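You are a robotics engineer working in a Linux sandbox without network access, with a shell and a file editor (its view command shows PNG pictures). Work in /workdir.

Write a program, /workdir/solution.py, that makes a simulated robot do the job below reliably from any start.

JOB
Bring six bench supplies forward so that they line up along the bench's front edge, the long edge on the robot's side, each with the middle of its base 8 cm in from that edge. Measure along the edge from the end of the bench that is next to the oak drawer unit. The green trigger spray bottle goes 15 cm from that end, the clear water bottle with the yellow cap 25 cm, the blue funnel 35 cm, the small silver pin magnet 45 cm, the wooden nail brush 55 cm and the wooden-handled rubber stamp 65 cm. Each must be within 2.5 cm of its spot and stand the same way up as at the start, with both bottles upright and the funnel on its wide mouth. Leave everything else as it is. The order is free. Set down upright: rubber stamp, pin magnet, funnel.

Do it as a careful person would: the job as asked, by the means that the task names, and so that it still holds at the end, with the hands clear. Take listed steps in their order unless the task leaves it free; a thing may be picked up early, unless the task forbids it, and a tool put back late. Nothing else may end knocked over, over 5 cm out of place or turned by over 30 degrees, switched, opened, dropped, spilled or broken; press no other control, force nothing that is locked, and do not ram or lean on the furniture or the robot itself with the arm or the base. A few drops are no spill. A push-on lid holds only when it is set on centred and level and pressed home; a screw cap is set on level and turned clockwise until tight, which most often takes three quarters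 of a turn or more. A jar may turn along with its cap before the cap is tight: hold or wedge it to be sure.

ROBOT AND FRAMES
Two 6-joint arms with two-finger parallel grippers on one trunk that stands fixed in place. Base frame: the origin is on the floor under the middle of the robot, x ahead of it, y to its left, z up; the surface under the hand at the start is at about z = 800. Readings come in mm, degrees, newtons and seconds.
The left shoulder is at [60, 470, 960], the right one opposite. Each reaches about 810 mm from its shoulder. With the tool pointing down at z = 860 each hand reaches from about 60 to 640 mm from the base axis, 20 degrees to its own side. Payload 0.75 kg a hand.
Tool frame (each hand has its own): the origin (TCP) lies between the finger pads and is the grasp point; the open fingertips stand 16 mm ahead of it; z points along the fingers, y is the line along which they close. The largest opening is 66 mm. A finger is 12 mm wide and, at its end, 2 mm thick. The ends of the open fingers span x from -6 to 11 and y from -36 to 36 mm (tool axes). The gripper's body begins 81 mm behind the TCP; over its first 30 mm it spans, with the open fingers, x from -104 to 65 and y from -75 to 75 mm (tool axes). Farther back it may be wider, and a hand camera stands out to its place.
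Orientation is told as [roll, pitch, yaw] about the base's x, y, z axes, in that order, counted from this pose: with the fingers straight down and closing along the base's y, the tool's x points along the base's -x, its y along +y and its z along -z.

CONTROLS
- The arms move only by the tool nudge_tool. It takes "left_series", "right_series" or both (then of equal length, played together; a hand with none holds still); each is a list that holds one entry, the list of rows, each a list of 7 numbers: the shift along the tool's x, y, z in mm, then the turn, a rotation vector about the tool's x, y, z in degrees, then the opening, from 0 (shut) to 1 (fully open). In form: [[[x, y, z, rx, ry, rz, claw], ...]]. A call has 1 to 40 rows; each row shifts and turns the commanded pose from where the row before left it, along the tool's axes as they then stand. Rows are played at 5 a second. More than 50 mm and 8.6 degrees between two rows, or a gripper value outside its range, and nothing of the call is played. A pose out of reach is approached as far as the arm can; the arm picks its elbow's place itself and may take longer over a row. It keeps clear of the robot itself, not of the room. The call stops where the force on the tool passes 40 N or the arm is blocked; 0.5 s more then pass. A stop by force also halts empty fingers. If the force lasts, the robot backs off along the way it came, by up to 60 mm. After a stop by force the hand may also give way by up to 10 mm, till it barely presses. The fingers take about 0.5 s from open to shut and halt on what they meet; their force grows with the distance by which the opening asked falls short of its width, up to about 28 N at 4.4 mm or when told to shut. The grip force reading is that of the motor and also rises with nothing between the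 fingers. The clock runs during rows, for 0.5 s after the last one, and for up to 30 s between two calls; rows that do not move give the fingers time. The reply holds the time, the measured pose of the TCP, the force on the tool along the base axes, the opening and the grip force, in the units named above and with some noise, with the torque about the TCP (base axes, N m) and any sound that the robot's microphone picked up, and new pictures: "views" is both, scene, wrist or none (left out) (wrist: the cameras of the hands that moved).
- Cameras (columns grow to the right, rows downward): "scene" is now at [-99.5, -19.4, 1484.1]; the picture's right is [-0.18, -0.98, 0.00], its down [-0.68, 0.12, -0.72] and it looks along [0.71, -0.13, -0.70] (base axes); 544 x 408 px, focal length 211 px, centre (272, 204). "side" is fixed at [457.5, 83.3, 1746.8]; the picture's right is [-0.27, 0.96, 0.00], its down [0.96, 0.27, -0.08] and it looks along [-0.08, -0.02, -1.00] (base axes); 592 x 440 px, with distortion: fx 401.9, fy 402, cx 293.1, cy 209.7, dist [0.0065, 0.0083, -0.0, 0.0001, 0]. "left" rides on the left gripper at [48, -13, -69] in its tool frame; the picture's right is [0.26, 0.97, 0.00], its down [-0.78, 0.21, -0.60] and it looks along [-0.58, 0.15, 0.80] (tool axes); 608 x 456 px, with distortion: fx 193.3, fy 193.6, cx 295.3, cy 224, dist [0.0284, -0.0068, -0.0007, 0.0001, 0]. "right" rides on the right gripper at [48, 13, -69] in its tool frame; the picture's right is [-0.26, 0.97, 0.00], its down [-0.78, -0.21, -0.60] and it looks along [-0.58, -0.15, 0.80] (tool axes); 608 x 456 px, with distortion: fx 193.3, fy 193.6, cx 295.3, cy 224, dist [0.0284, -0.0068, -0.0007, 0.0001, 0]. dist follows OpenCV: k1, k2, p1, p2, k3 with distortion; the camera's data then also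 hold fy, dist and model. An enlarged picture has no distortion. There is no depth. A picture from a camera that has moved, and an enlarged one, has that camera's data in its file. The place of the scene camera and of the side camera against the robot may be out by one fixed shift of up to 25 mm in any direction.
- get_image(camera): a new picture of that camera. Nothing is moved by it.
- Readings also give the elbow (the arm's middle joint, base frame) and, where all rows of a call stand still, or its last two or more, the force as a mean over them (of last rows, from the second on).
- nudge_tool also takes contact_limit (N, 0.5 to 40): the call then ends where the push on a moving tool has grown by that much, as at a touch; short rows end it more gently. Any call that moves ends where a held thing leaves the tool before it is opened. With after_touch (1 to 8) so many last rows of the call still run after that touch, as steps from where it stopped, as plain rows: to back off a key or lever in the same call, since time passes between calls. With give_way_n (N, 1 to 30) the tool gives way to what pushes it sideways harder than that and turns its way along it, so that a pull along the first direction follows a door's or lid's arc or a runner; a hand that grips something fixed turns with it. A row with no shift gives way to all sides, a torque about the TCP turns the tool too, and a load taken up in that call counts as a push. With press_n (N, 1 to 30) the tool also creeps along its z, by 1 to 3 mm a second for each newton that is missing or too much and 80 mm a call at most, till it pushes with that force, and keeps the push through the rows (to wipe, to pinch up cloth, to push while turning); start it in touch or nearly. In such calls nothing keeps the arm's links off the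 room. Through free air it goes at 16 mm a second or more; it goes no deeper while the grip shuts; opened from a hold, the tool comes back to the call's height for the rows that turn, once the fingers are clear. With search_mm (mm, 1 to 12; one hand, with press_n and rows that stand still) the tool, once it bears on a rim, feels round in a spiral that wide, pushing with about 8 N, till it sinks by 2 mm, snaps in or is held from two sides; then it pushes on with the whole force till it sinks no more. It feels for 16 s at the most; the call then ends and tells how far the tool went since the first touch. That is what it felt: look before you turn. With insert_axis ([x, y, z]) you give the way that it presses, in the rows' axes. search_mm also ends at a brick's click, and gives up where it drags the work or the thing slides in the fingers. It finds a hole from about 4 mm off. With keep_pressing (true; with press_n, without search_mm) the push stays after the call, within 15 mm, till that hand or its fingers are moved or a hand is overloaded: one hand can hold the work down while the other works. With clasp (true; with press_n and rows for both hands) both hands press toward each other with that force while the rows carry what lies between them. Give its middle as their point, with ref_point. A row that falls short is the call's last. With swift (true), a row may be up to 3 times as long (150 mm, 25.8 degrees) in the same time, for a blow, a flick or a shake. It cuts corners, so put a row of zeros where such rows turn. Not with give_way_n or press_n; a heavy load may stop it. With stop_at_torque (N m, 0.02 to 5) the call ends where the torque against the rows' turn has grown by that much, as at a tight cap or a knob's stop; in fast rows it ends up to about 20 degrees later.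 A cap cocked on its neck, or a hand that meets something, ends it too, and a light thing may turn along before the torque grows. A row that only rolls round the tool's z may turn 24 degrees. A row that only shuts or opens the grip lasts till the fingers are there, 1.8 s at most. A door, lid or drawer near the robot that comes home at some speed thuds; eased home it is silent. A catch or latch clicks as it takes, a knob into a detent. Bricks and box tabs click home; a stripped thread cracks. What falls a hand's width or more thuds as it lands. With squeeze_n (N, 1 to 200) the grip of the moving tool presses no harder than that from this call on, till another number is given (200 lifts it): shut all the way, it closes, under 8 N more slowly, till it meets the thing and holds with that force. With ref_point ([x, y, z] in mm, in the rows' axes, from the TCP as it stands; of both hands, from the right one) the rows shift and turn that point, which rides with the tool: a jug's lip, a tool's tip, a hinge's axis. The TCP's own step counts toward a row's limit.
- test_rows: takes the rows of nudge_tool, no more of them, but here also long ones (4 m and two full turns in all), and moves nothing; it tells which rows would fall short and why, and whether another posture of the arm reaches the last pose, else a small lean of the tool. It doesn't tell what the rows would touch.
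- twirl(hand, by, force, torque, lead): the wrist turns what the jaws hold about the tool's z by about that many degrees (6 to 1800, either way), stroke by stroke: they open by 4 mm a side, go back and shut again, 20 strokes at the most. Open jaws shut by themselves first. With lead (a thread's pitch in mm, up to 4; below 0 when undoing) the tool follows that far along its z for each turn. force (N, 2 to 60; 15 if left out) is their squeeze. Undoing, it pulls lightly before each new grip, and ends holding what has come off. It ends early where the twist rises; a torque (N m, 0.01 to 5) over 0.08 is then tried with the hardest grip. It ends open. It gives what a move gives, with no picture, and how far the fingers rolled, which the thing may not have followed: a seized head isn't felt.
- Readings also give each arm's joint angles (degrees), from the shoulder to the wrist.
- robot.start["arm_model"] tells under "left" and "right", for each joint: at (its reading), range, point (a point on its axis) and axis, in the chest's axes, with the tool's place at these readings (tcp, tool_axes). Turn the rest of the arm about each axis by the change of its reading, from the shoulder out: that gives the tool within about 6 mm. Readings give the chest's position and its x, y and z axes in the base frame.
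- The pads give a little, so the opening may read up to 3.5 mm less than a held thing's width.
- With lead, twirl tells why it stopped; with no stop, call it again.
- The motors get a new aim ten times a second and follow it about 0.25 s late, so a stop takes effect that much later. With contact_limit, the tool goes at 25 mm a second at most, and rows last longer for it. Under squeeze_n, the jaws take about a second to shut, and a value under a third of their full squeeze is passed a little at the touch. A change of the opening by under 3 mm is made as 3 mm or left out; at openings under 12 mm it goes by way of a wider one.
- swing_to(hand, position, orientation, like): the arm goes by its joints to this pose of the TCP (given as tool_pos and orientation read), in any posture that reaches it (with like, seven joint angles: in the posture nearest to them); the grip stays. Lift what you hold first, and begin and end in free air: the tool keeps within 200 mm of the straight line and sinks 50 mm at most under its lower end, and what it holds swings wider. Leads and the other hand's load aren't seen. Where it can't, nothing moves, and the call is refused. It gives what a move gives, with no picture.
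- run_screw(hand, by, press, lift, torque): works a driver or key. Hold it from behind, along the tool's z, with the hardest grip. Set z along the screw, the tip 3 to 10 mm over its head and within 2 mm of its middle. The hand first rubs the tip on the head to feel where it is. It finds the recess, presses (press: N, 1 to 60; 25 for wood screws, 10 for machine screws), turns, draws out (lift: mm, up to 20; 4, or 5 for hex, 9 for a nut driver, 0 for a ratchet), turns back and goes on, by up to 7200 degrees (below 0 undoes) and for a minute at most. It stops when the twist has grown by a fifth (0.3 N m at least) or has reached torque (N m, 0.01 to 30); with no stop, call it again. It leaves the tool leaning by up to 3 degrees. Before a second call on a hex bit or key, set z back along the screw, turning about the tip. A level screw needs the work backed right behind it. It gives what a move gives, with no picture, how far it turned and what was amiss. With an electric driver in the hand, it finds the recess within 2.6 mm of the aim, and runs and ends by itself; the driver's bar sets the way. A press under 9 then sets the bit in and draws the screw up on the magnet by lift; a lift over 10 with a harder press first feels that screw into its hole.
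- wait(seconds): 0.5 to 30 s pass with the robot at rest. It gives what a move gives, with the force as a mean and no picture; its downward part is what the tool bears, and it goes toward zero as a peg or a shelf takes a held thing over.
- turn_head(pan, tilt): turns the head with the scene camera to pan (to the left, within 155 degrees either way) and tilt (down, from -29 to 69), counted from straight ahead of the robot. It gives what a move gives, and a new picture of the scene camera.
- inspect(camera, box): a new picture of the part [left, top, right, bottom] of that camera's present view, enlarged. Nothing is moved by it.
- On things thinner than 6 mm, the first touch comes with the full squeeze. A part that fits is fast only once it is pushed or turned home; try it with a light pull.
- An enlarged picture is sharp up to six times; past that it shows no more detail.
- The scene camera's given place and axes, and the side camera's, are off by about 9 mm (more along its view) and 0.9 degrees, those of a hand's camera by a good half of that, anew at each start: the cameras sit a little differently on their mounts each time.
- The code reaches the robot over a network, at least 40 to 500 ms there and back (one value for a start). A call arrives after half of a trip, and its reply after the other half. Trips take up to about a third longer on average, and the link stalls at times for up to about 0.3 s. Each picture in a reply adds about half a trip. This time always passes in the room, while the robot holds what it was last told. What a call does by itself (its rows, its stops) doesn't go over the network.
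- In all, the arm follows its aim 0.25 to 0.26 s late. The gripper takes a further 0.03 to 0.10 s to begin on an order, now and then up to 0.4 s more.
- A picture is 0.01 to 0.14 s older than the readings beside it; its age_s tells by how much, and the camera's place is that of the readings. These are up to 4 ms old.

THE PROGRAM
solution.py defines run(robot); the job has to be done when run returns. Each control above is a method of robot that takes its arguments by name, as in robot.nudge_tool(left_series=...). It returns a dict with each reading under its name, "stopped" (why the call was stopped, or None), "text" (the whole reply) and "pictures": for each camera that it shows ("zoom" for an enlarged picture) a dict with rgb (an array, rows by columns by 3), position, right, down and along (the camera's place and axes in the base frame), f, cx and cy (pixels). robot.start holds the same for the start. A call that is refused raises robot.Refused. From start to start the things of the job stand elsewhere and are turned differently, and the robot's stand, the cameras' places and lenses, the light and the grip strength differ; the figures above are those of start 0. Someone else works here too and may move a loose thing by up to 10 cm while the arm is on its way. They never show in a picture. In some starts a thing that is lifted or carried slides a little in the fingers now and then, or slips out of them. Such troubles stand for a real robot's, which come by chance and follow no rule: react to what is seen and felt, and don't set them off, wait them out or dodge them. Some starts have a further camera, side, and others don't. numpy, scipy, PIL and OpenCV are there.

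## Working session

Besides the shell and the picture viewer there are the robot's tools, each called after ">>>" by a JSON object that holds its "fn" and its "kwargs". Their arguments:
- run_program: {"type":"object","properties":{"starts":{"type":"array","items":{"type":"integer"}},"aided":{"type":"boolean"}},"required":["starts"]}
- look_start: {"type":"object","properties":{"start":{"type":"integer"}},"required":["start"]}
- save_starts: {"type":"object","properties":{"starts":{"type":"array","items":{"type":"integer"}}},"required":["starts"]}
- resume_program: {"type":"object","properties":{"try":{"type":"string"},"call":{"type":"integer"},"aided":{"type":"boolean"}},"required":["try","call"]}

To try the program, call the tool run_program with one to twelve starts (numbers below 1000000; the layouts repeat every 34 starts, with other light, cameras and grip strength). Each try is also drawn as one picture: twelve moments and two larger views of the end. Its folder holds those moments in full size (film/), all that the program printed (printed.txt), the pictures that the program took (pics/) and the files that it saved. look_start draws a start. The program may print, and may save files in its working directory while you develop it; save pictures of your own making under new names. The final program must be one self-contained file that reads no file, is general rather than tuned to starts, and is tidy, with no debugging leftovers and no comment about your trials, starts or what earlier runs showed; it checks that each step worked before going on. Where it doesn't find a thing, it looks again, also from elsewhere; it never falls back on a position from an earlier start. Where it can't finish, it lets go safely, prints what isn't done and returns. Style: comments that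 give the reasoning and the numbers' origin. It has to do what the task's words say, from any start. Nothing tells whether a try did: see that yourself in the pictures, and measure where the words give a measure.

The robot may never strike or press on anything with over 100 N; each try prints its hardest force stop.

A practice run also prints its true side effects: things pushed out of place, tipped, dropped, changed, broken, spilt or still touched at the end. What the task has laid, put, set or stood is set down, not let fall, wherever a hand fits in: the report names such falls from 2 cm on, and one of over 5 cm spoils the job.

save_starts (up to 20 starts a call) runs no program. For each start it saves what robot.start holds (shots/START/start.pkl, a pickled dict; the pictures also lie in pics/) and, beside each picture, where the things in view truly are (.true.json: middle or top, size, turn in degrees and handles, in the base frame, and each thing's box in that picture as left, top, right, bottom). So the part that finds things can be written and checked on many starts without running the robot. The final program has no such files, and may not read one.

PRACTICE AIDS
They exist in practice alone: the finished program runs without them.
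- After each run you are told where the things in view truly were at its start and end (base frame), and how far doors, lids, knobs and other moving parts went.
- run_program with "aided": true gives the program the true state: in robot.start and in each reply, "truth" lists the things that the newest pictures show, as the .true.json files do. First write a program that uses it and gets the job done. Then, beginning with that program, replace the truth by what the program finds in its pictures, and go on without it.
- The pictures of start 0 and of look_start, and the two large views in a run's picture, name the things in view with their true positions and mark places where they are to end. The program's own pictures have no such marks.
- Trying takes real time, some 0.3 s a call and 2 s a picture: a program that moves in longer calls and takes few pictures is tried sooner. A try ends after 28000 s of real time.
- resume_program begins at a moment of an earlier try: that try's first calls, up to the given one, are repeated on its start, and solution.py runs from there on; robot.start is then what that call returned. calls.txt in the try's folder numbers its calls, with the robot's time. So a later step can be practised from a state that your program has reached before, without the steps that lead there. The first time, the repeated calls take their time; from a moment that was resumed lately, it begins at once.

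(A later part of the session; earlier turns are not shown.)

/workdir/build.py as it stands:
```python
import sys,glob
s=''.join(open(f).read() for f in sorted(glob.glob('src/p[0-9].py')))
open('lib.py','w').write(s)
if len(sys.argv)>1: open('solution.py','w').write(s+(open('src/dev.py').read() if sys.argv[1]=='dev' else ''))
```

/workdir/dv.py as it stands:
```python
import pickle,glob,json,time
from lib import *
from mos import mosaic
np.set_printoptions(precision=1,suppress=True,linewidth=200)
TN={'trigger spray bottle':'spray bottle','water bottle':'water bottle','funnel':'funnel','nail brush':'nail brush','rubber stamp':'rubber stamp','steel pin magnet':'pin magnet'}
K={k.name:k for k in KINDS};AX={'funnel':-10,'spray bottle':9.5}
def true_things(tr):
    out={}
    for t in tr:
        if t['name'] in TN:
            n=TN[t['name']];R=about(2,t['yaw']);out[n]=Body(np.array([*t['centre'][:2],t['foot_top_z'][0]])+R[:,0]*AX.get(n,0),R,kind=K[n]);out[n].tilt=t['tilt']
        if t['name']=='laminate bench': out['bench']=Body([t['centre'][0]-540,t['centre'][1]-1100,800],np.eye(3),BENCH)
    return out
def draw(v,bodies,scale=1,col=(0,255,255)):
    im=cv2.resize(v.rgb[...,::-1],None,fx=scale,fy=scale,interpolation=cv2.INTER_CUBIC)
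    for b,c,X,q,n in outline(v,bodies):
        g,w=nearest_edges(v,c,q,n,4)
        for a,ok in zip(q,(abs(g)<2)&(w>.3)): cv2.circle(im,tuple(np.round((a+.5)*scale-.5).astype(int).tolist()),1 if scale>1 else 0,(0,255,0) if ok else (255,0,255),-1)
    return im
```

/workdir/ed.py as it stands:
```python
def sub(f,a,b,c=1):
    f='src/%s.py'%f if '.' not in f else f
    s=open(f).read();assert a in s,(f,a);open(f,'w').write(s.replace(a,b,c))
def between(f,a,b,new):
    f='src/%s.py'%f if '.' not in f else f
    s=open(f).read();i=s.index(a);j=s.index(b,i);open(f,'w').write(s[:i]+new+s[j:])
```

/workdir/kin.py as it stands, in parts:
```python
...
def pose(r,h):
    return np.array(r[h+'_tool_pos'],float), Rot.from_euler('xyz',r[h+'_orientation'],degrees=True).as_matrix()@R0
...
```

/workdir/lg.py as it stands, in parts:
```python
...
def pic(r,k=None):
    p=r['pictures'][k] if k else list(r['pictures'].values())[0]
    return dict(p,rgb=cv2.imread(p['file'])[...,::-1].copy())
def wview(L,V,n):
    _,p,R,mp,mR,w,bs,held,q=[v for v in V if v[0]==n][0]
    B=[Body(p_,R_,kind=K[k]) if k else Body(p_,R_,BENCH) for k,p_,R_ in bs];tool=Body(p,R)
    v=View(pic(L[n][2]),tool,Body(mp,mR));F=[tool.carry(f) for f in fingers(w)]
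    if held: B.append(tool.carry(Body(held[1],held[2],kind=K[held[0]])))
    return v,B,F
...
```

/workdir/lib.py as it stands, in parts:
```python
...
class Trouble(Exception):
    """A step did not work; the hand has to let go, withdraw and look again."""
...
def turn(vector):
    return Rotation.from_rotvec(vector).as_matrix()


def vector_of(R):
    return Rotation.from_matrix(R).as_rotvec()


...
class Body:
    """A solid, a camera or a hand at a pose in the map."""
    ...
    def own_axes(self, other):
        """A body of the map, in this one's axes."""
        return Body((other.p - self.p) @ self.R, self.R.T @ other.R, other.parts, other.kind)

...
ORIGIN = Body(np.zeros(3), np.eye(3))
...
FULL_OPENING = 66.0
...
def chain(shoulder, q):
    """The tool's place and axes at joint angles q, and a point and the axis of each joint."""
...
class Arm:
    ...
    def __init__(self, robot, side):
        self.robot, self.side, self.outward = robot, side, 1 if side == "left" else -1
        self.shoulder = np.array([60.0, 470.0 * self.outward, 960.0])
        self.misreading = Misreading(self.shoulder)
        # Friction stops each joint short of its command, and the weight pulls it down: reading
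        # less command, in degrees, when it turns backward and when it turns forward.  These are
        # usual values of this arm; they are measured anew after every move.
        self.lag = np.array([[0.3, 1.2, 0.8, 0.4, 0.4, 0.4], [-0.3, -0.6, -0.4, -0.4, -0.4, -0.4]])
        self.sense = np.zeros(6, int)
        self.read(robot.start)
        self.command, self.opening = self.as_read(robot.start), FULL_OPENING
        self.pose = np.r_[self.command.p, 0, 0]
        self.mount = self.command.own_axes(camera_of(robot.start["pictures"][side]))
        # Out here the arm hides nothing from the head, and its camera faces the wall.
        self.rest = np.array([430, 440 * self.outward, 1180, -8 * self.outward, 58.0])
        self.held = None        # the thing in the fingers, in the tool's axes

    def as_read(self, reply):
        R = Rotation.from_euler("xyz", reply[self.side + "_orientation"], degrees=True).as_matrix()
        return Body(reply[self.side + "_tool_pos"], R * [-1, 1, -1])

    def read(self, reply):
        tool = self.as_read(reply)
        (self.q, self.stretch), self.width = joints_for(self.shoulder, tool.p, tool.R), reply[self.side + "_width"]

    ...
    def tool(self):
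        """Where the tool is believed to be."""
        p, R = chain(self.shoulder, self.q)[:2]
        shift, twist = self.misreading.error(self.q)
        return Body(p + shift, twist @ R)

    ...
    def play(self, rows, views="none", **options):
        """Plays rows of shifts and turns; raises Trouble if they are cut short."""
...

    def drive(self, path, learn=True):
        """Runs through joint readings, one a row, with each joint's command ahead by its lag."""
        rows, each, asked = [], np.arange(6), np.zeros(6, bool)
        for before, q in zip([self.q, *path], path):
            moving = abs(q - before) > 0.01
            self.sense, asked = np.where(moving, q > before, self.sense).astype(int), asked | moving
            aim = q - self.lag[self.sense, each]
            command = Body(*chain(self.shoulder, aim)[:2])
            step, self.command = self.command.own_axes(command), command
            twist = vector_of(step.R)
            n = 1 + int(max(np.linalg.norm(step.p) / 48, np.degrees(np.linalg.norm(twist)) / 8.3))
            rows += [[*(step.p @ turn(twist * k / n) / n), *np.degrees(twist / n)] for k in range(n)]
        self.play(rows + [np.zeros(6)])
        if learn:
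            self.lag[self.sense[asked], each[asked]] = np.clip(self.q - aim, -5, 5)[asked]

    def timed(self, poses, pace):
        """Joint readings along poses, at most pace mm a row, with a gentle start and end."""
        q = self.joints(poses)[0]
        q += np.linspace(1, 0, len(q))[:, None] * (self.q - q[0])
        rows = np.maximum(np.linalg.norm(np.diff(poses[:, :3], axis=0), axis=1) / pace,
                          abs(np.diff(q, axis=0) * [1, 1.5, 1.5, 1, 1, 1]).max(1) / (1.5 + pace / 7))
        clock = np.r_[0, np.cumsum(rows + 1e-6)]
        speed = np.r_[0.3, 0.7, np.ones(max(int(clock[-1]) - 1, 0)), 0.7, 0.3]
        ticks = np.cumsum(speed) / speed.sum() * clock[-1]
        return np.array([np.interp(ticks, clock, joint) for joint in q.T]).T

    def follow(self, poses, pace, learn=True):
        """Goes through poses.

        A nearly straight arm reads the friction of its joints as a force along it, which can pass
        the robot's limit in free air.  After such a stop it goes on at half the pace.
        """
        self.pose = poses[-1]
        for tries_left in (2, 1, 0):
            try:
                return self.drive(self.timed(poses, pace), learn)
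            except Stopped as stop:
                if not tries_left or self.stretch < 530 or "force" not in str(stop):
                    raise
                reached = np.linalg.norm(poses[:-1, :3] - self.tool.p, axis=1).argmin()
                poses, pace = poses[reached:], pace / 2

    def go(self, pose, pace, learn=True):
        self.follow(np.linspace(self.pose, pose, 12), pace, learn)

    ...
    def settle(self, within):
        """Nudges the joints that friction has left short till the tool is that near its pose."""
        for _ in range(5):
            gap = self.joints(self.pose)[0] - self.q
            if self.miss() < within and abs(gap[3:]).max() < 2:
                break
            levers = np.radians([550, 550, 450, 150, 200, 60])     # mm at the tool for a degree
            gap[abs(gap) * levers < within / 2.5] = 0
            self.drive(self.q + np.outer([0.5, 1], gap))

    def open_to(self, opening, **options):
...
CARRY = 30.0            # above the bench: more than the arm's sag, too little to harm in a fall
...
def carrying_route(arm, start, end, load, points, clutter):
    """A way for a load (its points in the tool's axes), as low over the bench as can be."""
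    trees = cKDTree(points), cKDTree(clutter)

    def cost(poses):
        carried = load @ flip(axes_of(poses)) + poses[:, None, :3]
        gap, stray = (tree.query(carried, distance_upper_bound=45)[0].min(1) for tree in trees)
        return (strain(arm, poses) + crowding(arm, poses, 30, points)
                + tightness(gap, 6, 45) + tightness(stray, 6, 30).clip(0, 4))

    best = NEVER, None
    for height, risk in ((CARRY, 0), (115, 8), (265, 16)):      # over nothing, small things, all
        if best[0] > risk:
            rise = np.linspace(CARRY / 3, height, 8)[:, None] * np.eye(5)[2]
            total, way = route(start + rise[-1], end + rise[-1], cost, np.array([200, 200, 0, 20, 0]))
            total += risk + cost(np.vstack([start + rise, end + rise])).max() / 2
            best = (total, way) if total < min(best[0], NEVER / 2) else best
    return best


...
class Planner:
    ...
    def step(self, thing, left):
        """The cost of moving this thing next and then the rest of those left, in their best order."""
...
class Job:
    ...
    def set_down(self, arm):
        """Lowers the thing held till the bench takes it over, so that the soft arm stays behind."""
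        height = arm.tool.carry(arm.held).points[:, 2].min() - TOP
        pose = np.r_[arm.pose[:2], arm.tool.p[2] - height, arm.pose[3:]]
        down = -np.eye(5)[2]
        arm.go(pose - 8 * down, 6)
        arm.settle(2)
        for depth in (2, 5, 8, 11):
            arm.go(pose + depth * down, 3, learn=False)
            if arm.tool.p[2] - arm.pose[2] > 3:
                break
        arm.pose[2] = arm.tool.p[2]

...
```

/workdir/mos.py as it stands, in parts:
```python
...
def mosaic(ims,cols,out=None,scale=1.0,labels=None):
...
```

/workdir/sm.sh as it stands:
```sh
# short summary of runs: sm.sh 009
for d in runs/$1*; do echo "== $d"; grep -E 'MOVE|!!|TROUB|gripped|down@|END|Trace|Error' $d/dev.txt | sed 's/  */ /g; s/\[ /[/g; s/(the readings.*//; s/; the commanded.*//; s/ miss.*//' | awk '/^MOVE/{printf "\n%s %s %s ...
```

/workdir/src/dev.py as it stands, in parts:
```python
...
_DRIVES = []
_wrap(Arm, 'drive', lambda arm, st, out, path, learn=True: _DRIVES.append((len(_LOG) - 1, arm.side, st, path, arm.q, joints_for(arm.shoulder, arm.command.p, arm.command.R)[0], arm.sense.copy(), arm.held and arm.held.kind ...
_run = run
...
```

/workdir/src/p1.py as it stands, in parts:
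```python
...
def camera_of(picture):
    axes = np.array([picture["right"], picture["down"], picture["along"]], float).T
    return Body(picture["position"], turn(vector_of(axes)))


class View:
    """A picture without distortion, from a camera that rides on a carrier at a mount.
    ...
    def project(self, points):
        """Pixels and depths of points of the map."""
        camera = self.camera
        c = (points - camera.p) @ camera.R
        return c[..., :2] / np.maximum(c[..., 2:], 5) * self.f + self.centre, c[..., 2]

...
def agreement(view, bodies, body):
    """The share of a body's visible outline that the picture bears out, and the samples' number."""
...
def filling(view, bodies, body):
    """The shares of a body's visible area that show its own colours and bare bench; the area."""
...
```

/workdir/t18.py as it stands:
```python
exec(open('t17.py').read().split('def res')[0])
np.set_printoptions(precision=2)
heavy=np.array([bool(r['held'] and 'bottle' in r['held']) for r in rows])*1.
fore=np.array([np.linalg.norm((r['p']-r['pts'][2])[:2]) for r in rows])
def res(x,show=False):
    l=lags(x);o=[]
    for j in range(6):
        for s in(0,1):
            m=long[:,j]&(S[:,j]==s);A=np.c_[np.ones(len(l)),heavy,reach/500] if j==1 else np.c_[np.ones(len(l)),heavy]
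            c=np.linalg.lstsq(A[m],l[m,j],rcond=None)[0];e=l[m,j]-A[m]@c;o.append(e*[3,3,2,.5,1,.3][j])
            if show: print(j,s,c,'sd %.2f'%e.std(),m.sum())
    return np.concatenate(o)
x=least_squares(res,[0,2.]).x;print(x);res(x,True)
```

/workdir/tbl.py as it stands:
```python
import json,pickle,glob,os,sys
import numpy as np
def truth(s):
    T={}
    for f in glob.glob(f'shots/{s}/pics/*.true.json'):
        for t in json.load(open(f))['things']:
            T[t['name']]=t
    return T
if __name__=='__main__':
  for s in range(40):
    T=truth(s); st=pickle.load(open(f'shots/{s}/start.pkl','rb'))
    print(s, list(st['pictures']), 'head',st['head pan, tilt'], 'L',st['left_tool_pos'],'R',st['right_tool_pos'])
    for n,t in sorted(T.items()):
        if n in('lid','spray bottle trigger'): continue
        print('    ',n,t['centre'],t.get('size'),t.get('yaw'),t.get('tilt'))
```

```bash
cd /workdir && for d in runs/010*; do awk '/^MOVE/{n=$3} /held d/{s=$0; sub(/.*held d/,"",s)} /down@/{print n, s, "=>", $3}' $d/dev.txt; done | sed 's/  */ /g; s/\[ /[/g' | sort | cut -c1-120
```

```text
funnel [-0.3 -0. 0.3] lean1.0 z30.1 w16.2 true e[0.6 -2.5] z30.0 lean1 => -2.0
funnel [-0.4 -0.1 1.2] lean1.4 z29.0 w16.1 true e[-0.2 -0.3] z26.0 lean0 => 1.2
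funnel [-0.5 0.6 -0.8] lean0.9 z32.5 w14.4 true e[-1.1 0.9] z30.0 lean1 => 0.5
funnel [0. 0.3 -1. ] lean0.7 z29.3 w16.3 true e[-0.1 -1.1] z28.0 lean0 => 0.4
funnel [0.2 0.9 0.4] lean0.8 z28.0 w15.0 true e[1. -1.1] z26.0 lean2 => -0.8
funnel [0.3 -0. 0.3] lean0.6 z31.0 w16.3 true e[-0.4 1.7] z29.0 lean0 => 1.6
nail [-0.3 -0. 0.1] lean1.4 z30.6 w35.1 true e[-1.8 3.6] z28.0 lean1 => -0.8
nail [0. 0. -0.1] lean0.7 z33.2 w34.9 true e[-0.7 0.2] z31.0 lean3 => -3.8
nail [0.1 -0. -0.1] lean0.7 z28.4 w35.0 true e[-1.3 -0.4] z27.0 lean1 => 0.1
nail [0.1 -0.1 -0.1] lean1.4 z28.8 w35.1 true e[-1.6 -0.3] z29.0 lean0 => -0.8
nail [0.1 0.1 0.2] lean0.8 z29.2 w35.0 true e[-1.8 1. ] z31.0 lean0 => -2.2
nail [0.5 -0.1 -0.1] lean1.5 z32.4 w35.1 true e[-0.2 1.2] z32.0 lean0 => 0.2
pin [-0.1 0.2 -0.1] lean1.1 z31.0 w12.9 true e[0.6 -0. ] z31.0 lean3 => 1.4
pin [-0.1 0.2 0.4] lean0.7 z29.4 w12.7 true e[-0.2 0.4] z30.0 lean1 => 2.2
pin [-0.2 -0. 0.1] lean0.9 z28.1 w12.8 true e[0.5 -0.1] z29.0 lean0 => -0.7
pin [-0.5 0.3 1.7] lean0.8 z26.4 w12.7 true e[0.1 -5.1] z29.0 lean3 => -0.9
pin [-0.7 0.3 1.6] lean1.3 z32.1 w12.7 true e[-0.8 -2.2] z33.0 lean0 => 1.8
pin [-1. 0.5 1.9] lean2.7 z27.2 w14.6 true e[-1.1 -2.7] z29.0 lean4 => -0.6
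rubber [-0. 0.1 -0. ] lean1.5 z24.5 w28.1 true e[0.8 1.4] z27.0 lean0 => 1.9
rubber [-0.1 0.2 0.1] lean1.8 z29.5 w27.9 true e[0.2 -0.6] z30.0 lean0 => 2.8
rubber [-3.4 0.6 3. ] lean1.4 z27.8 w27.9 true e[2.3 -3.1] z30.0 lean1 => 0.9
rubber [0. -0.1 0.5] lean1.1 z31.5 w27.4 true e[0.2 0.5] z33.0 lean0 => 3.2
rubber [0. 0. -0.2] lean0.6 z32.9 w27.8 true e[0.3 1.7] z32.0 lean0 => 5.2
rubber [3.8 -0.2 -3.1] lean0.5 z29.9 w27.6 true e[-0.3 1.7] z31.0 lean1 => 3.8
spray [-2. 0.1 0. ] lean2.2 z31.9 w23.8 true e[3.9 3.3] z31.0 lean1 => -0.4
spray [0. -0.1 -0.1] lean0.8 z29.6 w23.7 true e[-1.4 0.5] z30.0 lean0 => -1.2
spray [0. -0.1 -1.4] lean0.6 z30.4 w23.9 true e[-4.5 2. ] z27.0 lean1 => 2.6
spray [0.3 -0.1 -0.8] lean0.4 z32.1 w23.6 true e[-4.9 1.6] z28.0 lean1 => 2.5
spray [0.3 -0.2 -0.8] lean1.1 z28.6 w23.9 true e[-4. 3.2] z26.0 lean1 => 2.1
spray [0.4 -0. 1.3] lean0.7 z27.6 w23.8 true e[-1.2 2.3] z27.0 lean1 => -0.3
water [-0.3 0.1 0.3] lean1.2 z30.4 w28.5 true e[-2.9 4.5] z28.0 lean2 => 1.5
water [-0.4 -0.1 0.2] lean0.5 z30.5 w27.6 true e[2.7 1.4] z29.0 lean1 => 0.9
water [-0.5 0.6 -0.8] lean0.9 z32.5 w14.4 true e[-1.1 0.9] z30.0 lean1 => 0.1
water [-0.8 -0.1 0.5] lean2.6 z30.3 w28.1 true e[2.5 2.4] z25.0 lean1 => 4.2
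water [0. -0.1 -0. ] lean1.0 z30.4 w28.5 true e[0. -2.] z30.0 lean1 => -1.3
water [0.1 -0.1 -0.3] lean1.4 z26.5 w28.2 true e[0.6 3.1] z26.0 lean1 => -0.3
water [1. -0.3 -1. ] lean0.4 z27.8 w28.7 true e[-1. 2.6] z28.0 lean0 => 0.3
```

```bash
cd /workdir && sed -i 's/^x=least_squares.*/x=np.array([0,3.45]);res(x,True)/' t18.py && python3 t18.py | sed -n '3,6p;9,10p' && python3 - <<'E'
from ed import *
between('p2','        # Friction stops each joint short','        self.pose = np.r_','''        self.read(robot.start)
        self.sense, self.more_lag = np.zeros(6, int), np.zeros((2, 6))
        # At the start, shoulder and elbow hang about 0.3 degrees below their command.
        self.command = Body(*chain(self.shoulder, self.q - [0, 0.3, 0.3, 0, 0, 0])[:2])
        self.opening = FULL_OPENING
''')
sub('p2','''        self.pose = np.r_[self.command.p, 0, 0]
        self.mount = self.command.own_axes(camera_of(robot.start["pictures"][side]))
''','''        self.pose = np.r_[self.as_read(robot.start).p, 0, 0]
        self.mount = self.as_read(robot.start).own_axes(camera_of(robot.start["pictures"][side]))
''')
between('p2','    def drive(self','    def timed','''    def lag(self, q):
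        """Reading less command of each joint, in degrees, after it has turned as self.sense tells.

        Friction stops a joint short and the weight pulls it down, the shoulder the more the
        farther the arm reaches out.  The numbers are this arm's usual ones, backward and forward.
        """
        reach = np.linalg.norm((chain(self.shoulder, q)[2][3] - self.shoulder)[:2]) / 500
        load = float(self.held is not None and self.held.kind.heavy)
        usual = np.array([[0.15, 2.5 * reach + 0.6 * load, 0.5 + 0.2 * load, 0.1, 0.4, 0.2],
                          [-0.05, 0.4 * reach - 0.4, -0.15 + 0.2 * load, -0.1, 0.0, -0.1]])
        return (usual + self.more_lag)[self.sense, np.arange(6)]

    def drive(self, path, learn=True):
        """Runs through joint readings, one a row, with each joint's command ahead by its lag.

        A nearly straight arm reads the friction of its joints as a force along it, which can pass
        the robot's limit in free air.  Such a stop is no trouble; it only makes this return False.
        """
        self.more_lag *= np.exp(-abs(path[-1] - self.q).max() / 30)    # it was learned for this posture
        rows, asked = [], np.zeros(6, bool)
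        for before, q in zip([self.q, *path], path):
            moving = abs(q - before) > 0.01
            self.sense, asked = np.where(moving, q > before, self.sense).astype(int), asked | moving
            command = Body(*chain(self.shoulder, q - self.lag(q))[:2])
            step, self.command = self.command.own_axes(command), command
            twist = vector_of(step.R)
            n = 1 + int(max(np.linalg.norm(step.p) / 48, np.degrees(np.linalg.norm(twist)) / 8.3))
            rows += [[*(step.p @ turn(twist * k / n) / n), *np.degrees(twist / n)] for k in range(n)]
        try:
            self.play(rows + [np.zeros(6)])
        except Stopped as stop:
            if self.stretch < 530 or "force" not in str(stop):
                raise
            return False
        if learn:
            self.more_lag[self.sense, np.arange(6)] += asked * (self.q - path[-1])
            self.more_lag = self.more_lag.clip(-2, 2)
        return True

''')
between('p2','    def follow(self','    def go(self','''    def follow(self, poses, pace, learn=True):
        """Goes through poses; where friction has stopped it, it goes on more slowly."""
        self.pose = poses[-1]
        for slower in (1, 1.5, 2):
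            if self.drive(self.timed(poses, pace / slower), learn):
                return
            poses = poses[np.linalg.norm(poses[:-1, :3] - self.tool.p, axis=1).argmin():]
        raise Trouble(f"the {self.side} arm is stopped again and again")

''')
sub('p2','''            self.drive(self.q + np.outer([0.5, 1], gap))
''','''            if not self.drive(self.q + np.outer([0.5, 1], gap)):
                break
''')
sub('p3','((CARRY, 0), (115, 8), (265, 16))','((CARRY, 0), (115, 14), (265, 22))')
sub('p4','''        for depth in (2, 5, 8, 11):
            arm.go(pose + depth * down, 3, learn=False)
            if arm.tool.p[2] - arm.pose[2] > 3:''','''        for depth in (4, 7, 10, 13):
            arm.go(pose + depth * down, 3, learn=False)
            if arm.tool.p[2] - arm.pose[2] > 4:''')
sub('dev',"lambda arm, st, out, path, learn=True: _DRIVES.append(","lambda arm, st, out, path, learn=True: out and _DRIVES.append(")
E
python3 build.py dev && timeout 550 python3 t6.py 0 34 | cut -c1-200 | grep -E 'HIGH|STUCK|\*|c[89]\.|c1[0-9]\.'
```

```text
1 0 [-0.24  0.56  2.72] sd 0.22 127
1 1 [-0.7  -0.    0.64] sd 0.26 184
2 0 [0.61 0.25] sd 0.36 159
2 1 [-0.18  0.24] sd 0.36 125
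4 0 [0.39 0.02] sd 0.38 182
4 1 [-0.06  0.28] sd 0.37 130
6 8s sprR t40 80>30 c1.2|magL t20 10>10 c0.7|staL t20 -60>-60 c0.5|funL t70 -60>-130 c5.3|watL t70 -60>-90 c9.1|bruL t40 -70>10 c5.6
```

```bash
cd /workdir && python3 - <<'E'
from ed import *
sub('p2','0.5 + 0.2 * load, 0.1, 0.4, 0.2]','0.6 + 0.25 * load, 0.1, 0.4, 0.2]')
sub('p2','[-0.05, 0.4 * reach - 0.4, -0.15 + 0.2 * load,','[-0.05, 0.6 * reach - 0.65, -0.2 + 0.25 * load,')
E
python3 build.py dev && (timeout 570 python3 t6.py 0 17 100 > o1.txt & timeout 570 python3 t6.py 17 34 100 > o2.txt; wait; cat o1.txt o2.txt | cut -c1-250 | grep -E 'HIGH|STUCK|\*|c[89]\.|c[1-9][0-9]\.'; cat o1.txt o2.txt | wc -l)
```

```text
0 13s J:fun|sprR t40 90>30 c1.0|watR t50 40>-10 c2.2|magL t20 -20>-20 c1.2|staL t20 0>10 c3.1|bruL t0 -90>-90 c2.5|funL t60 -40>-20 c10.4
6 11s J:pin|sprR t40 80>30 c1.2|magL t20 -80>-80 c0.8|staL t20 -60>-60 c0.5|funL t70 -60>-130 c5.3|watL t70 -60>-90 c9.1|bruL t40 -70>10 c5.6
7 12s J:fun|bruL t10 -90>-80 c0.4|magL t10 -110>-90 c1.2|watR t40 40>40 c1.0|sprR t30 90>50 c1.3|staL t20 -90>-90 c2.4|funL t70 -50>-130 c11.5
13 11s J:fun|bruL t20 -90>-90 c0.4|watR t40 40>40 c0.9|staL t20 -80>-80 c1.8|magL t10 -70>-90 c1.1|sprR t70 70>100 c5.4|fun*L t70 -20>10 c14.4|funL t30 -60>-40 c2.0
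25 9s J:spr|bruL t20 -90>-90 c0.4|magL t10 -90>-90 c1.3|watR t50 30>20 c1.4|funL t50 -50>-100 c2.9|staL t30 -80>-80 c2.6|sprR t70 70>90 c8.3
28 10s J:spr|magL t20 -90>-90 c0.5|watR t50 30>20 c1.8|bruL t30 -90>-90 c0.6|funL t50 -50>-100 c2.9|staL t20 -80>-80 c2.5|STUCK [('spray bottle', [708.9430060507771, -225.55889510260414])]
31 6s J:spr|bruL t20 -90>-80 c0.5|watL t50 -50>-40 c1.5|magL t10 -40>-80 c1.7|staL t20 -70>-70 c1.6|funL t40 -40>-90 c2.2|STUCK [('spray bottle', [709.0471736116993, -45.14287029639163])]
33 7s J:fun|watR t40 40>40 c1.0|staL t20 -100>-100 c0.6|sprR t50 80>20 c2.2|bruL t0 -90>-130 c2.2|magL t10 -70>-70 c0.7|funL t70 -50>-130 c11.2
34
```

```bash
cd /workdir && cat > mv.py <<'E'
# things whose mapped place changed between surveys without being the thing moved
import re,sys,glob,numpy as np
for f in sorted(glob.glob(f'runs/{sys.argv[1]}*/dev.txt')):
    last=None;cur=''
    for l in open(f):
        if l.startswith('MOVE'): cur=' '.join(l.split()[2:4])[:5]
        if l.startswith('survey'):
            now={m[0]:np.array(m[1].split(),float) for m in re.findall(r'(spray|water|funne|rubbe|nail |pin m) \[([^\]]*)\]',l)}
            if last:
                for k in now:
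                    if k in last and k!=cur and np.linalg.norm(now[k]-last[k])>6: print(f[5:-8],l.split()[0],k,last[k],now[k],'while',cur)
            last=now
E
python3 mv.py 0
```

```text
(no output)
```

>>> {"fn": "run_program", "kwargs": {"starts": [113,214,315,416,517,618,720,821], "aided": true}}

```text
start 113: the program ran to its end; ended at 383 s after 241 calls; force stops 0; side effects: none; picture: runs/011_start113/film.png
truly, at the start (base frame, mm): nail brush middle [368.0, 43.0, 817.0], turned -90.0 degrees; laminate bench middle [810.0, 750.0, 400.0], turned -90.0 degrees; rubber stamp middle [462.0, 409.0, 839.0], turned -90.0 degrees; steel pin magnet middle [630.0, 241.0, 813.0], turned -155.0 degrees; trigger spray bottle middle [528.0, -136.0, 912.0], turned -90.0 degrees; water bottle middle [550.0, -10.0, 906.0], turned -90.0 degrees; funnel middle [635.0, 126.0, 862.0], turned 90.0 degrees; spray bottle trigger middle [528.0, -105.0, 980.0], turned to -0.0 degrees (shut 0.0, open 20.0); lid middle [550.0, -10.0, 1010.0], turned -90.0 degrees
truly, at the end (base frame, mm): nail brush middle [350.0, 200.0, 817.0], turned 29.0 degrees; laminate bench middle [810.0, 750.0, 400.0], turned -90.0 degrees; rubber stamp middle [351.0, 298.0, 839.0], turned -91.0 degrees; steel pin magnet middle [350.0, 106.0, 813.0], turned -146.0 degrees; trigger spray bottle middle [363.0, -204.0, 912.0], turned -170.0 degrees; water bottle middle [347.0, -109.0, 906.0], turned -139.0 degrees; funnel middle [357.0, 10.0, 862.0], turned 40.0 degrees; spray bottle trigger middle [393.0, -199.0, 980.0], turned to -0.0 degrees (shut 0.0, open 20.0); lid middle [347.0, -109.0, 1010.0], turned -139.0 degrees; big amethyst cluster middle [612.0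, 527.0, 829.0], turned -90.0 degrees; pale amethyst middle [659.0, 509.0, 829.0], turned -90.0 degrees; long dark amethyst middle [655.0, 559.0, 824.0], turned -90.0 degrees; bismuth crystal middle [622.0, 606.0, 816.0], turned -90.0 degrees
truly, parts that move: spray bottle trigger turns from 0 (shut) to 20 (open) degrees: -0 at the start, -0 to -0 on the way, -0 at the end
Starting over from here: the pin magnet is not where it was.

start 214: the program ran to its end; ended at 352 s after 225 calls; force stops 0; side effects: none; picture: runs/011_start214/film.png
truly, at the start (base frame, mm): nail brush middle [406.0, 47.0, 817.0], turned -90.0 degrees; laminate bench middle [760.0, 700.0, 400.0], turned -90.0 degrees; rubber stamp middle [405.0, 325.0, 839.0], turned -90.0 degrees; steel pin magnet middle [620.0, 189.0, 813.0], turned -11.0 degrees; trigger spray bottle middle [509.0, -146.0, 912.0], turned -90.0 degrees; water bottle middle [385.0, -99.0, 906.0], turned -180.0 degrees; funnel middle [600.0, 70.0, 862.0], turned -90.0 degrees; lid middle [385.0, -99.0, 1010.0], turned -180.0 degrees; spray bottle trigger middle [509.0, -115.0, 980.0], turned to -0.0 degrees (shut 0.0, open 20.0); measuring jug middle [700.0, -270.0, 872.0], turned -90.0 degrees
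truly, at the end (base frame, mm): nail brush middle [302.0, 151.0, 817.0], turned -90.0 degrees; laminate bench middle [760.0, 700.0, 400.0], turned -90.0 degrees; rubber stamp middle [301.0, 254.0, 839.0], turned -90.0 degrees; steel pin magnet middle [300.0, 56.0, 813.0], turned -41.0 degrees; trigger spray bottle middle [308.0, -247.0, 912.0], turned -140.0 degrees; water bottle middle [308.0, -157.0, 906.0], turned -180.0 degrees; funnel middle [293.0, -54.0, 862.0], turned -140.0 degrees; spray bottle trigger middle [331.0, -227.0, 980.0], turned to -0.0 degrees (shut 0.0, open 20.0); lid middle [308.0, -157.0, 1010.0], turned -180.0 degrees; big amethyst cluster middle [562.0, 477.0, 829.0], turned -90.0 degrees; pale amethyst middle [609.0, 459.0, 829.0], turned -90.0 degrees; long dark amethyst middle [605.0, 509.0, 824.0], turned -90.0 degrees; bismuth crystal middle [572.0, 556.0, 816.0], turned -90.0 degrees; green bismuth note middle [574.0, 570.0, 808.0], its own corners [[551.0, 593.0, 809.0], [546.0, 551.0, 808.0], [598.0, 543.0, 808.0], [596.0, 598.0, 808.0]], 100% lying open; small dark amethyst middle [633.0, 451.0, 818.0], turned -90.0 degrees; alabaster slab middle [609.0, 570.0, 814.0], turned -90.0 degrees
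truly, parts that move: spray bottle trigger turns from 0 (shut) to 20 (open) degrees: -0 at the start, -0 to -0 on the way, -0 at the end

start 315: the program ran to its end; ended at 440 s after 294 calls; force stops 0; side effects: none; picture: runs/011_start315/film.png
truly, at the start (base frame, mm): nail brush middle [440.0, 159.0, 817.0], turned -90.0 degrees; laminate bench middle [860.0, 800.0, 400.0], turned -90.0 degrees; rubber stamp middle [585.0, 191.0, 839.0], turned -90.0 degrees; steel pin magnet middle [627.0, 270.0, 813.0], turned -161.0 degrees; trigger spray bottle middle [498.0, -7.0, 912.0], turned -90.0 degrees; water bottle middle [600.0, 40.0, 906.0], turned -90.0 degrees; funnel middle [700.0, 170.0, 862.0], turned -90.0 degrees; spray bottle trigger middle [498.0, 24.0, 980.0], turned to -0.0 degrees (shut 0.0, open 20.0); lid middle [600.0, 40.0, 1010.0], turned -90.0 degrees
truly, at the end (base frame, mm): nail brush middle [402.0, 245.0, 817.0], turned -89.0 degrees; laminate bench middle [860.0, 800.0, 400.0], turned -90.0 degrees; rubber stamp middle [402.0, 349.0, 839.0], turned -90.0 degrees; steel pin magnet middle [401.0, 147.0, 813.0], turned -121.0 degrees; trigger spray bottle middle [417.0, -153.0, 912.0], turned -169.0 degrees; water bottle middle [401.0, -49.0, 906.0], turned -101.0 degrees; funnel middle [394.0, 53.0, 862.0], turned -144.0 degrees; spray bottle trigger middle [447.0, -147.0, 980.0], turned to -0.0 degrees (shut 0.0, open 20.0); lid middle [401.0, -49.0, 1010.0], turned -101.0 degrees; big amethyst cluster middle [662.0, 577.0, 829.0], turned -90.0 degrees
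truly, parts that move: spray bottle trigger turns from 0 (shut) to 20 (open) degrees: -0 at the start, -0 to -0 on the way, -0 at the end

start 416: the program ran to its end; ended at 367 s after 229 calls; force stops 0; side effects: none; picture: runs/011_start416/film.png
truly, at the start (base frame, mm): nail brush middle [352.0, 225.0, 817.0], turned -90.0 degrees; laminate bench middle [760.0, 800.0, 400.0], turned -90.0 degrees; rubber stamp middle [640.0, 332.0, 839.0], turned -90.0 degrees; steel pin magnet middle [490.0, 338.0, 813.0], turned -46.0 degrees; trigger spray bottle middle [428.0, -35.0, 912.0], turned -90.0 degrees; water bottle middle [500.0, 40.0, 906.0], turned -90.0 degrees; funnel middle [598.0, 171.0, 862.0], turned -180.0 degrees; spray bottle trigger middle [428.0, -4.0, 980.0], turned to -0.0 degrees (shut 0.0, open 20.0); lid middle [500.0, 40.0, 1010.0], turned -90.0 degrees
truly, at the end (base frame, mm): nail brush middle [300.0, 246.0, 817.0], turned -90.0 degrees; laminate bench middle [760.0, 800.0, 400.0], turned -90.0 degrees; rubber stamp middle [303.0, 342.0, 839.0], turned -120.0 degrees; steel pin magnet middle [300.0, 151.0, 813.0], turned -36.0 degrees; trigger spray bottle middle [309.0, -149.0, 912.0], turned -140.0 degrees; water bottle middle [309.0, -58.0, 906.0], turned -100.0 degrees; funnel middle [293.0, 57.0, 862.0], turned 150.0 degrees; spray bottle trigger middle [333.0, -130.0, 980.0], turned to -0.0 degrees (shut 0.0, open 20.0); big amethyst cluster middle [562.0, 577.0, 829.0], turned -90.0 degrees; pale amethyst middle [609.0, 559.0, 829.0], turned -90.0 degrees; small dark amethyst middle [633.0, 551.0, 818.0], turned -90.0 degrees; long dark amethyst middle [605.0, 609.0, 824.0], turned -90.0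 degrees; small bismuth bar middle [553.0, 649.0, 812.0], turned -90.0 degrees
truly, parts that move: spray bottle trigger turns from 0 (shut) to 20 (open) degrees: -0 at the start, -0 to -0 on the way, -0 at the end

start 517: the program ran to its end; ended at 639 s after 433 calls; force stops 0; side effects: none; picture: runs/011_start517/film.png
truly, at the start (base frame, mm): nail brush middle [354.0, 69.0, 817.0], turned -90.0 degrees; laminate bench middle [760.0, 700.0, 400.0], turned -90.0 degrees; rubber stamp middle [528.0, 318.0, 839.0], turned -90.0 degrees; steel pin magnet middle [394.0, 154.0, 813.0], turned -39.0 degrees; trigger spray bottle middle [443.0, -260.0, 912.0], turned -90.0 degrees; water bottle middle [500.0, -60.0, 906.0], turned -90.0 degrees; funnel middle [600.0, 70.0, 862.0], turned -90.0 degrees; lid middle [500.0, -60.0, 1010.0], turned -90.0 degrees; spray bottle trigger middle [443.0, -229.0, 980.0], turned to -0.0 degrees (shut 0.0, open 20.0); measuring jug middle [700.0, -270.0, 872.0], turned -90.0 degrees
truly, at the end (base frame, mm): nail brush middle [301.0, 146.0, 817.0], turned -80.0 degrees; laminate bench middle [760.0, 700.0, 400.0], turned -90.0 degrees; rubber stamp middle [528.0, 318.0, 839.0], turned -90.0 degrees; steel pin magnet middle [394.0, 154.0, 813.0], turned -39.0 degrees; trigger spray bottle middle [443.0, -260.0, 912.0], turned -90.0 degrees; water bottle middle [300.0, -162.0, 906.0], turned -100.0 degrees; funnel middle [600.0, 70.0, 862.0], turned -90.0 degrees; spray bottle trigger middle [443.0, -229.0, 980.0], turned to -0.0 degrees (shut 0.0, open 20.0); lid middle [300.0, -162.0, 1010.0], turned -100.0 degrees; big amethyst cluster middle [562.0, 477.0, 829.0], turned -90.0 degrees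; pale amethyst middle [609.0, 459.0, 829.0], turned -90.0 degrees; long dark amethyst middle [605.0, 509.0, 824.0], turned -90.0 degrees; alabaster slab middle [609.0, 570.0, 814.0], turned -90.0 degrees; peach stilbite on basalt middle [568.0, 632.0, 820.0], turned -90.0 degrees; grey and purple jasper middle [669.0, 472.0, 822.0], turned -90.0 degrees; white magnesite slab middle [633.0, 575.0, 815.0], turned -90.0 degrees
truly, parts that move: spray bottle trigger turns from 0 (shut) to 20 (open) degrees: -0 at the start, -0 to -0 on the way, -0 at the end
Starting over from here: the pin magnet is not where it was.
Starting over from here: the pin magnet is not where it was.
Starting over from here: the pin magnet is not where it was.
Starting over from here: the pin magnet is not where it was.
Starting over from here: the pin magnet is not where it was.
Starting over from here: the pin magnet is not where it was.
Starting over from here: the pin magnet is not where it was.
Starting over from here: the pin magnet is not where it was.
Starting over from here: the pin magnet is not where it was.
Starting over from here: the pin magnet is not where it was.
Starting over from here: the pin magnet is not where it was.
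Starting over from here: the pin magnet is not where it was.
Starting over from here: the pin magnet is not where it was.
Starting over from here: the pin magnet is not where it was.
Starting over from here: the pin magnet is not where it was.
Starting over from here: the pin magnet is not where it was.
Starting over from here: the pin magnet is not where it was.
Starting over from here: the pin magnet is not where it was.
Not done: the spray bottle is 144 mm from its spot.
Not done: the funnel is 324 mm from its spot.
Not done: the rubber stamp is 236 mm from its spot.
Not done: the pin magnet is 137 mm from its spot.

start 618: the program ran to its end; ended at 832 s after 498 calls; force stops 0; side effects: none; picture: runs/011_start618/film.png
truly, at the start (base frame, mm): nail brush middle [564.0, 19.0, 817.0], turned -90.0 degrees; laminate bench middle [860.0, 800.0, 400.0], turned -90.0 degrees; rubber stamp middle [618.0, 328.0, 839.0], turned -90.0 degrees; steel pin magnet middle [553.0, 296.0, 813.0], turned 108.0 degrees; trigger spray bottle middle [518.0, -123.0, 912.0], turned -90.0 degrees; water bottle middle [627.0, 48.0, 906.0], turned 180.0 degrees; funnel middle [700.0, 170.0, 862.0], turned -90.0 degrees; lid middle [627.0, 48.0, 1010.0], turned 180.0 degrees
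truly, at the end (base frame, mm): nail brush middle [564.0, 19.0, 817.0], turned -90.0 degrees; laminate bench middle [860.0, 800.0, 400.0], turned -90.0 degrees; rubber stamp middle [403.0, 349.0, 839.0], turned -90.0 degrees; steel pin magnet middle [402.0, 151.0, 813.0], turned 99.0 degrees; trigger spray bottle middle [408.0, -150.0, 912.0], turned -149.0 degrees; water bottle middle [627.0, 48.0, 906.0], turned 180.0 degrees; funnel middle [394.0, 50.0, 862.0], turned -140.0 degrees; spray bottle trigger middle [435.0, -135.0, 980.0], turned to -0.0 degrees (shut 0.0, open 20.0); big amethyst cluster middle [662.0, 577.0, 829.0], turned -90.0 degrees
truly, parts that move: spray bottle trigger turns from 0 (shut) to 20 (open) degrees: -0 at the start, -0 to -0 on the way, -0 at the end
Starting over from here: the pin magnet is not where it was.
Starting over from here: the water bottle is not where it was.
Starting over from here: the water bottle is not where it was.
Starting over from here: the water bottle is not where it was.
Starting over from here: the water bottle is not where it was.
Starting over from here: the water bottle is not where it was.
Starting over from here: the water bottle is not where it was.
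Starting over from here: the water bottle is not where it was.
Starting over from here: the water bottle is not where it was.
Starting over from here: the water bottle is not where it was.
Starting over from here: the water bottle is not where it was.
Starting over from here: the water bottle is not where it was.
Starting over from here: the water bottle is not where it was.
Starting over from here: the water bottle is not where it was.
Starting over from here: the water bottle is not where it was.
Starting over from here: the water bottle is not where it was.
Not done: the water bottle is 249 mm from its spot.
Not done: the nail brush is 283 mm from its spot.

start 720: the program ran to its end; ended at 570 s after 381 calls; force stops 22, the hardest at 40 N; side effects: none; picture: runs/011_start720/film.png
truly, at the start (base frame, mm): nail brush middle [564.0, 19.0, 817.0], turned -90.0 degrees; laminate bench middle [860.0, 800.0, 400.0], turned -90.0 degrees; rubber stamp middle [618.0, 328.0, 839.0], turned -90.0 degrees; steel pin magnet middle [553.0, 296.0, 813.0], turned 108.0 degrees; trigger spray bottle middle [518.0, -123.0, 912.0], turned -90.0 degrees; water bottle middle [627.0, 48.0, 906.0], turned 180.0 degrees; funnel middle [700.0, 170.0, 862.0], turned -90.0 degrees; spray bottle trigger middle [518.0, -92.0, 980.0], turned to -0.0 degrees (shut 0.0, open 20.0); lid middle [627.0, 48.0, 1010.0], turned 180.0 degrees
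truly, at the end (base frame, mm): nail brush middle [403.0, 250.0, 817.0], turned 9.0 degrees; laminate bench middle [860.0, 800.0, 400.0], turned -90.0 degrees; rubber stamp middle [403.0, 350.0, 839.0], turned -90.0 degrees; steel pin magnet middle [402.0, 152.0, 813.0], turned 108.0 degrees; trigger spray bottle middle [413.0, -154.0, 912.0], turned -150.0 degrees; water bottle middle [405.0, -52.0, 906.0], turned 152.0 degrees; funnel middle [395.0, 47.0, 862.0], turned -149.0 degrees; spray bottle trigger middle [439.0, -138.0, 980.0], turned to -0.0 degrees (shut 0.0, open 20.0); lid middle [405.0, -52.0, 1010.0], turned 152.0 degrees
truly, parts that move: spray bottle trigger turns from 0 (shut) to 20 (open) degrees: -0 at the start, -0 to -0 on the way, -0 at the end
Starting over from here: the left arm is stopped again and again.
Starting over from here: the left arm is stopped again and again.
Starting over from here: the left arm is stopped again and again.
Starting over from here: the left arm is stopped again and again.
Starting over from here: the left arm is stopped again and again.
Starting over from here: the left arm is stopped again and again.

start 821: the program ran to its end; ended at 389 s after 256 calls; force stops 6, the hardest at 40 N; side effects: none; picture: runs/011_start821/film.png
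truly, at the start (base frame, mm): nail brush middle [411.0, 138.0, 817.0], turned -90.0 degrees; laminate bench middle [810.0, 750.0, 400.0], turned -90.0 degrees; rubber stamp middle [606.0, 404.0, 839.0], turned -90.0 degrees; steel pin magnet middle [478.0, 120.0, 813.0], turned 124.0 degrees; trigger spray bottle middle [623.0, -160.0, 912.0], turned -90.0 degrees; water bottle middle [550.0, -10.0, 906.0], turned -90.0 degrees; funnel middle [650.0, 120.0, 862.0], turned -90.0 degrees; lid middle [550.0, -10.0, 1010.0], turned -90.0 degrees; spray bottle trigger middle [623.0, -129.0, 980.0], turned to -0.0 degrees (shut 0.0, open 20.0)
truly, at the end (base frame, mm): nail brush middle [350.0, 200.0, 817.0], turned -129.0 degrees; laminate bench middle [810.0, 750.0, 400.0], turned -90.0 degrees; rubber stamp middle [353.0, 298.0, 839.0], turned -101.0 degrees; steel pin magnet middle [350.0, 103.0, 813.0], turned 134.0 degrees; trigger spray bottle middle [363.0, -207.0, 912.0], turned -170.0 degrees; water bottle middle [349.0, -112.0, 906.0], turned -111.0 degrees; funnel middle [341.0, -2.0, 862.0], turned -138.0 degrees; spray bottle trigger middle [394.0, -202.0, 980.0], turned to -0.0 degrees (shut 0.0, open 20.0); lid middle [349.0, -112.0, 1010.0], turned -111.0 degrees; big amethyst cluster middle [612.0, 527.0, 829.0], turned -90.0 degrees; pale amethyst middle [659.0, 509.0, 829.0], turned -90.0 degrees; long dark amethyst middle [655.0, 559.0, 824.0], turned -90.0 degrees; bismuth crystal middle [622.0, 606.0, 816.0], turned -90.0 degrees; small dark amethyst middle [683.0, 501.0, 818.0], turned -90.0 degrees; green bismuth note middle [624.0, 620.0, 808.0], its own corners [[601.0, 643.0, 809.0], [596.0, 601.0, 808.0], [648.0, 593.0, 808.0], [646.0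, 648.0, 808.0]], 100% lying open
truly, parts that move: spray bottle trigger turns from 0 (shut) to 20 (open) degrees: -0 at the start, -0 to -0 on the way, -0 at the end; ultrasonic bath timer knob turns from 0 (shut) to 270 (open) degrees: 0 at the start, 0 to 0 on the way, 0 at the end
Starting over from here: the right arm is stopped again and again.
```

```bash
cd /workdir; for s in 113 517 618; do echo == $s; grep -n -m3 -B4 'TROUBLE in look' runs/011_start$s/dev.txt | sed 's/  */ /g; s/\[ /[/g' | cut -c1-170 | head -16; done
```

```text
== 113
48- settle 2.0: 4.6 -> 0.5 in 2
49- down@148 z 0.4 calls 2
50-survey@157 spray [83 144] e[-1 0] water [86 242] e[9 1] funne [363 465] e[-2 -1] rubbe [81 648] e[0 0] nail [80 550] e[0 0] pin m [358 590] e[-2 -1] clutter 371
51-MOVE@157 t258 pin magnet left [624.3 255.7 828. -50. 20. ] -> [348.9 114.3 858. -70. 20. ] cost 1.8
52: TROUBLE in look the pin magnet is not where it was
== 517
29- down@92 z 0.1 calls 3
30-survey@101 spray [223 132] e[0 1] water [80 239] e[0 1] funne [379 480] e[-1 0] rubbe [306 717] e[-2 -1] nail [81 546] e[0 0] pin m [173 554] e[-1 0] clutter 363
31-MOVE@101 t148 pin magnet left [392.6 150.3 828. -120. 10. ] -> [299.4 49.3 858. -100. 10. ] cost 1.4
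32- look@108 l d [0.1 -1.1 0.6] [-1.1 0.4 -0.4] agree 0.6 - 0.9 - 0.3 0.1 0.7 target d[0.7 0.3] cr0.30 
33: TROUBLE in look the pin magnet is not where it was
--
35-survey@119 spray [223 132] e[0 1] water [80 239] e[0 1] funne [379 480] e[-1 0] rubbe [306 717] e[-2 -1] nail [81 546] e[0 0] pin m [173 554] e[-1 0] clutter 363
36-MOVE@119 t176 pin magnet left [392.6 150.3 828. -120. 10. ] -> [299.4 49.3 858. -100. 10. ] cost 1.4
37- look@126 l d [-0.1 0.2 0. ] [-0.2 0.2 -0.2] agree 0.6 - 0.9 - 0.3 0.1 0.9 target d[0.6 0. ] cr0.33 
38- settle 3.0: 3.4 -> 1.2 in 1
39: TROUBLE in look the pin magnet is not where it was
40- TROUBLE in take the pin magnet is not where it was
41-survey@138 spray [223 132] e[0 1] water [80 239] e[0 1] funne [379 480] e[-1 0] rubbe [306 717] e[-2 -1] nail [81 546] e[0 0] pin m [173 554] e[-1 0] clutter 363
42-MOVE@138 t204 pin magnet left [392.5 150.3 828. -120. 10. ] -> [299.4 49.3 858. -100. 10. ] cost 1.4
43- look@145 l d [-0. -0.1 0.1] [-0. 0.1 -0.2] agree 0.6 - 0.9 - 0.3 0.1 0.8 target d[0.4 0.3] cr0.32 
44: TROUBLE in look the pin magnet is not where it was
== 618
28- down@84 z 1.6 calls 2
29-survey@93 spray [81 146] e[2 1] water [306 349] e[-1 1] funne [379 479] e[-1 -1] rubbe [83 650] e[0 1] nail [243 319] e[-1 0] pin m [231 595] e[-2 -1] clutter 331
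30-MOVE@93 t160 pin magnet left [534.3 305.5 828. -90. 20. ] -> [383.7 162.7 858. -90. 20. ] cost 0.7
31- look@100 l d [-0.2 2.7 -1.6] [-1. 0. 0.] agree 0.7 0.4 0.7 0.8 0.5 0.8 0.7 target d[0. 0.9] cr0.46 
32: TROUBLE in look the pin magnet is not where it was
--
56-MOVE@172 t299 water bottle left [610.4 59. 1007. -60. 70. ] -> [384.4 -46.3 1037. -90. 70. ] cost 9.1
57- look@179 l d [0.3 -0.1 1.5] [-0. 0.1 0.1] agree 0.8 0.6 - 0.5 - - - target d[0.2 -0.2] cr0.61 
58- look@181 l d [-0.1 0.2 0.8] [0.1 0. -0. ] agree 0.8 0.5 - - - - - target d[0.4 0. ] cr0.54 
59- settle 1.5: 2.0 -> 1.2 in 1
60: TROUBLE in look the water bottle is not where it was
--
63-MOVE@193 t334 water bottle left [610.5 59. 1007. -60. 70. ] -> [384.4 -46.3 1037. -90. 70. ] cost 9.1
64- look@200 l d [0.1 -0.1 1. ] [-0.1 -0. 0.1] agree 0.8 0.6 - 0.5 - - - target d[0.4 -0.1] cr0.62 
65- look@202 l d [-0. 0.3 0.7] [0.1 -0.1 -0. ] agree 0.9 0.5 - - - - - target d[0.1 -0.3] cr0.55 
66- settle 1.5: 2.2 -> 1.3 in 4
```

```bash
cd /workdir && cat > t20.py <<'E'
from lg import *
def nextpic(L,n): return next(i for i in range(n+1,len(L)) if L[i][0]=='nudge_tool' and L[i][2].get('pictures'))
ims=[];lab=[]
for d,n,k in(('011_start517',108,'pin magnet'),('011_start618',100,'pin magnet'),('011_start618',181,'water bottle')):
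    L,V=load(d);v,B,F=wview(L,V,n);t=[b for b in B if b.kind is K[k]][0]
    q=v.project(t.p+[0,0,t.kind.height*.7])[0].astype(int);r=50 if k[0]=='p' else 150;s=400/(2*r)
    def cr(im): return cv2.resize(im[max(q[1]-r,0):q[1]+r,max(q[0]-r,0):q[0]+r],None,fx=s,fy=s,interpolation=cv2.INTER_CUBIC)
    ims+=[cr(draw(v,B)),cr(View(pic(L[nextpic(L,n)][2]),ORIGIN).rgb[...,::-1])];lab+=[n,nextpic(L,n)]
    print(agreement(v,B,t),filling(v,B,t))
mosaic(ims[::2]+ims[1::2],3,'v/a.png',1,lab[::2]+lab[1::2])
E
python3 t20.py
```

```text
(np.float64(0.29637970299017236), 58) (np.float64(0.9987684729064039), np.float64(0.0), np.float64(812.0))
(np.float64(0.45907692616022033), 54) (np.float64(0.9922858743106617), np.float64(0.0026046546066508572), np.float64(680.0))
(np.float64(0.5428240274138211), 239) (np.float64(0.6429346056951992), np.float64(0.0), np.float64(1932.0))
```

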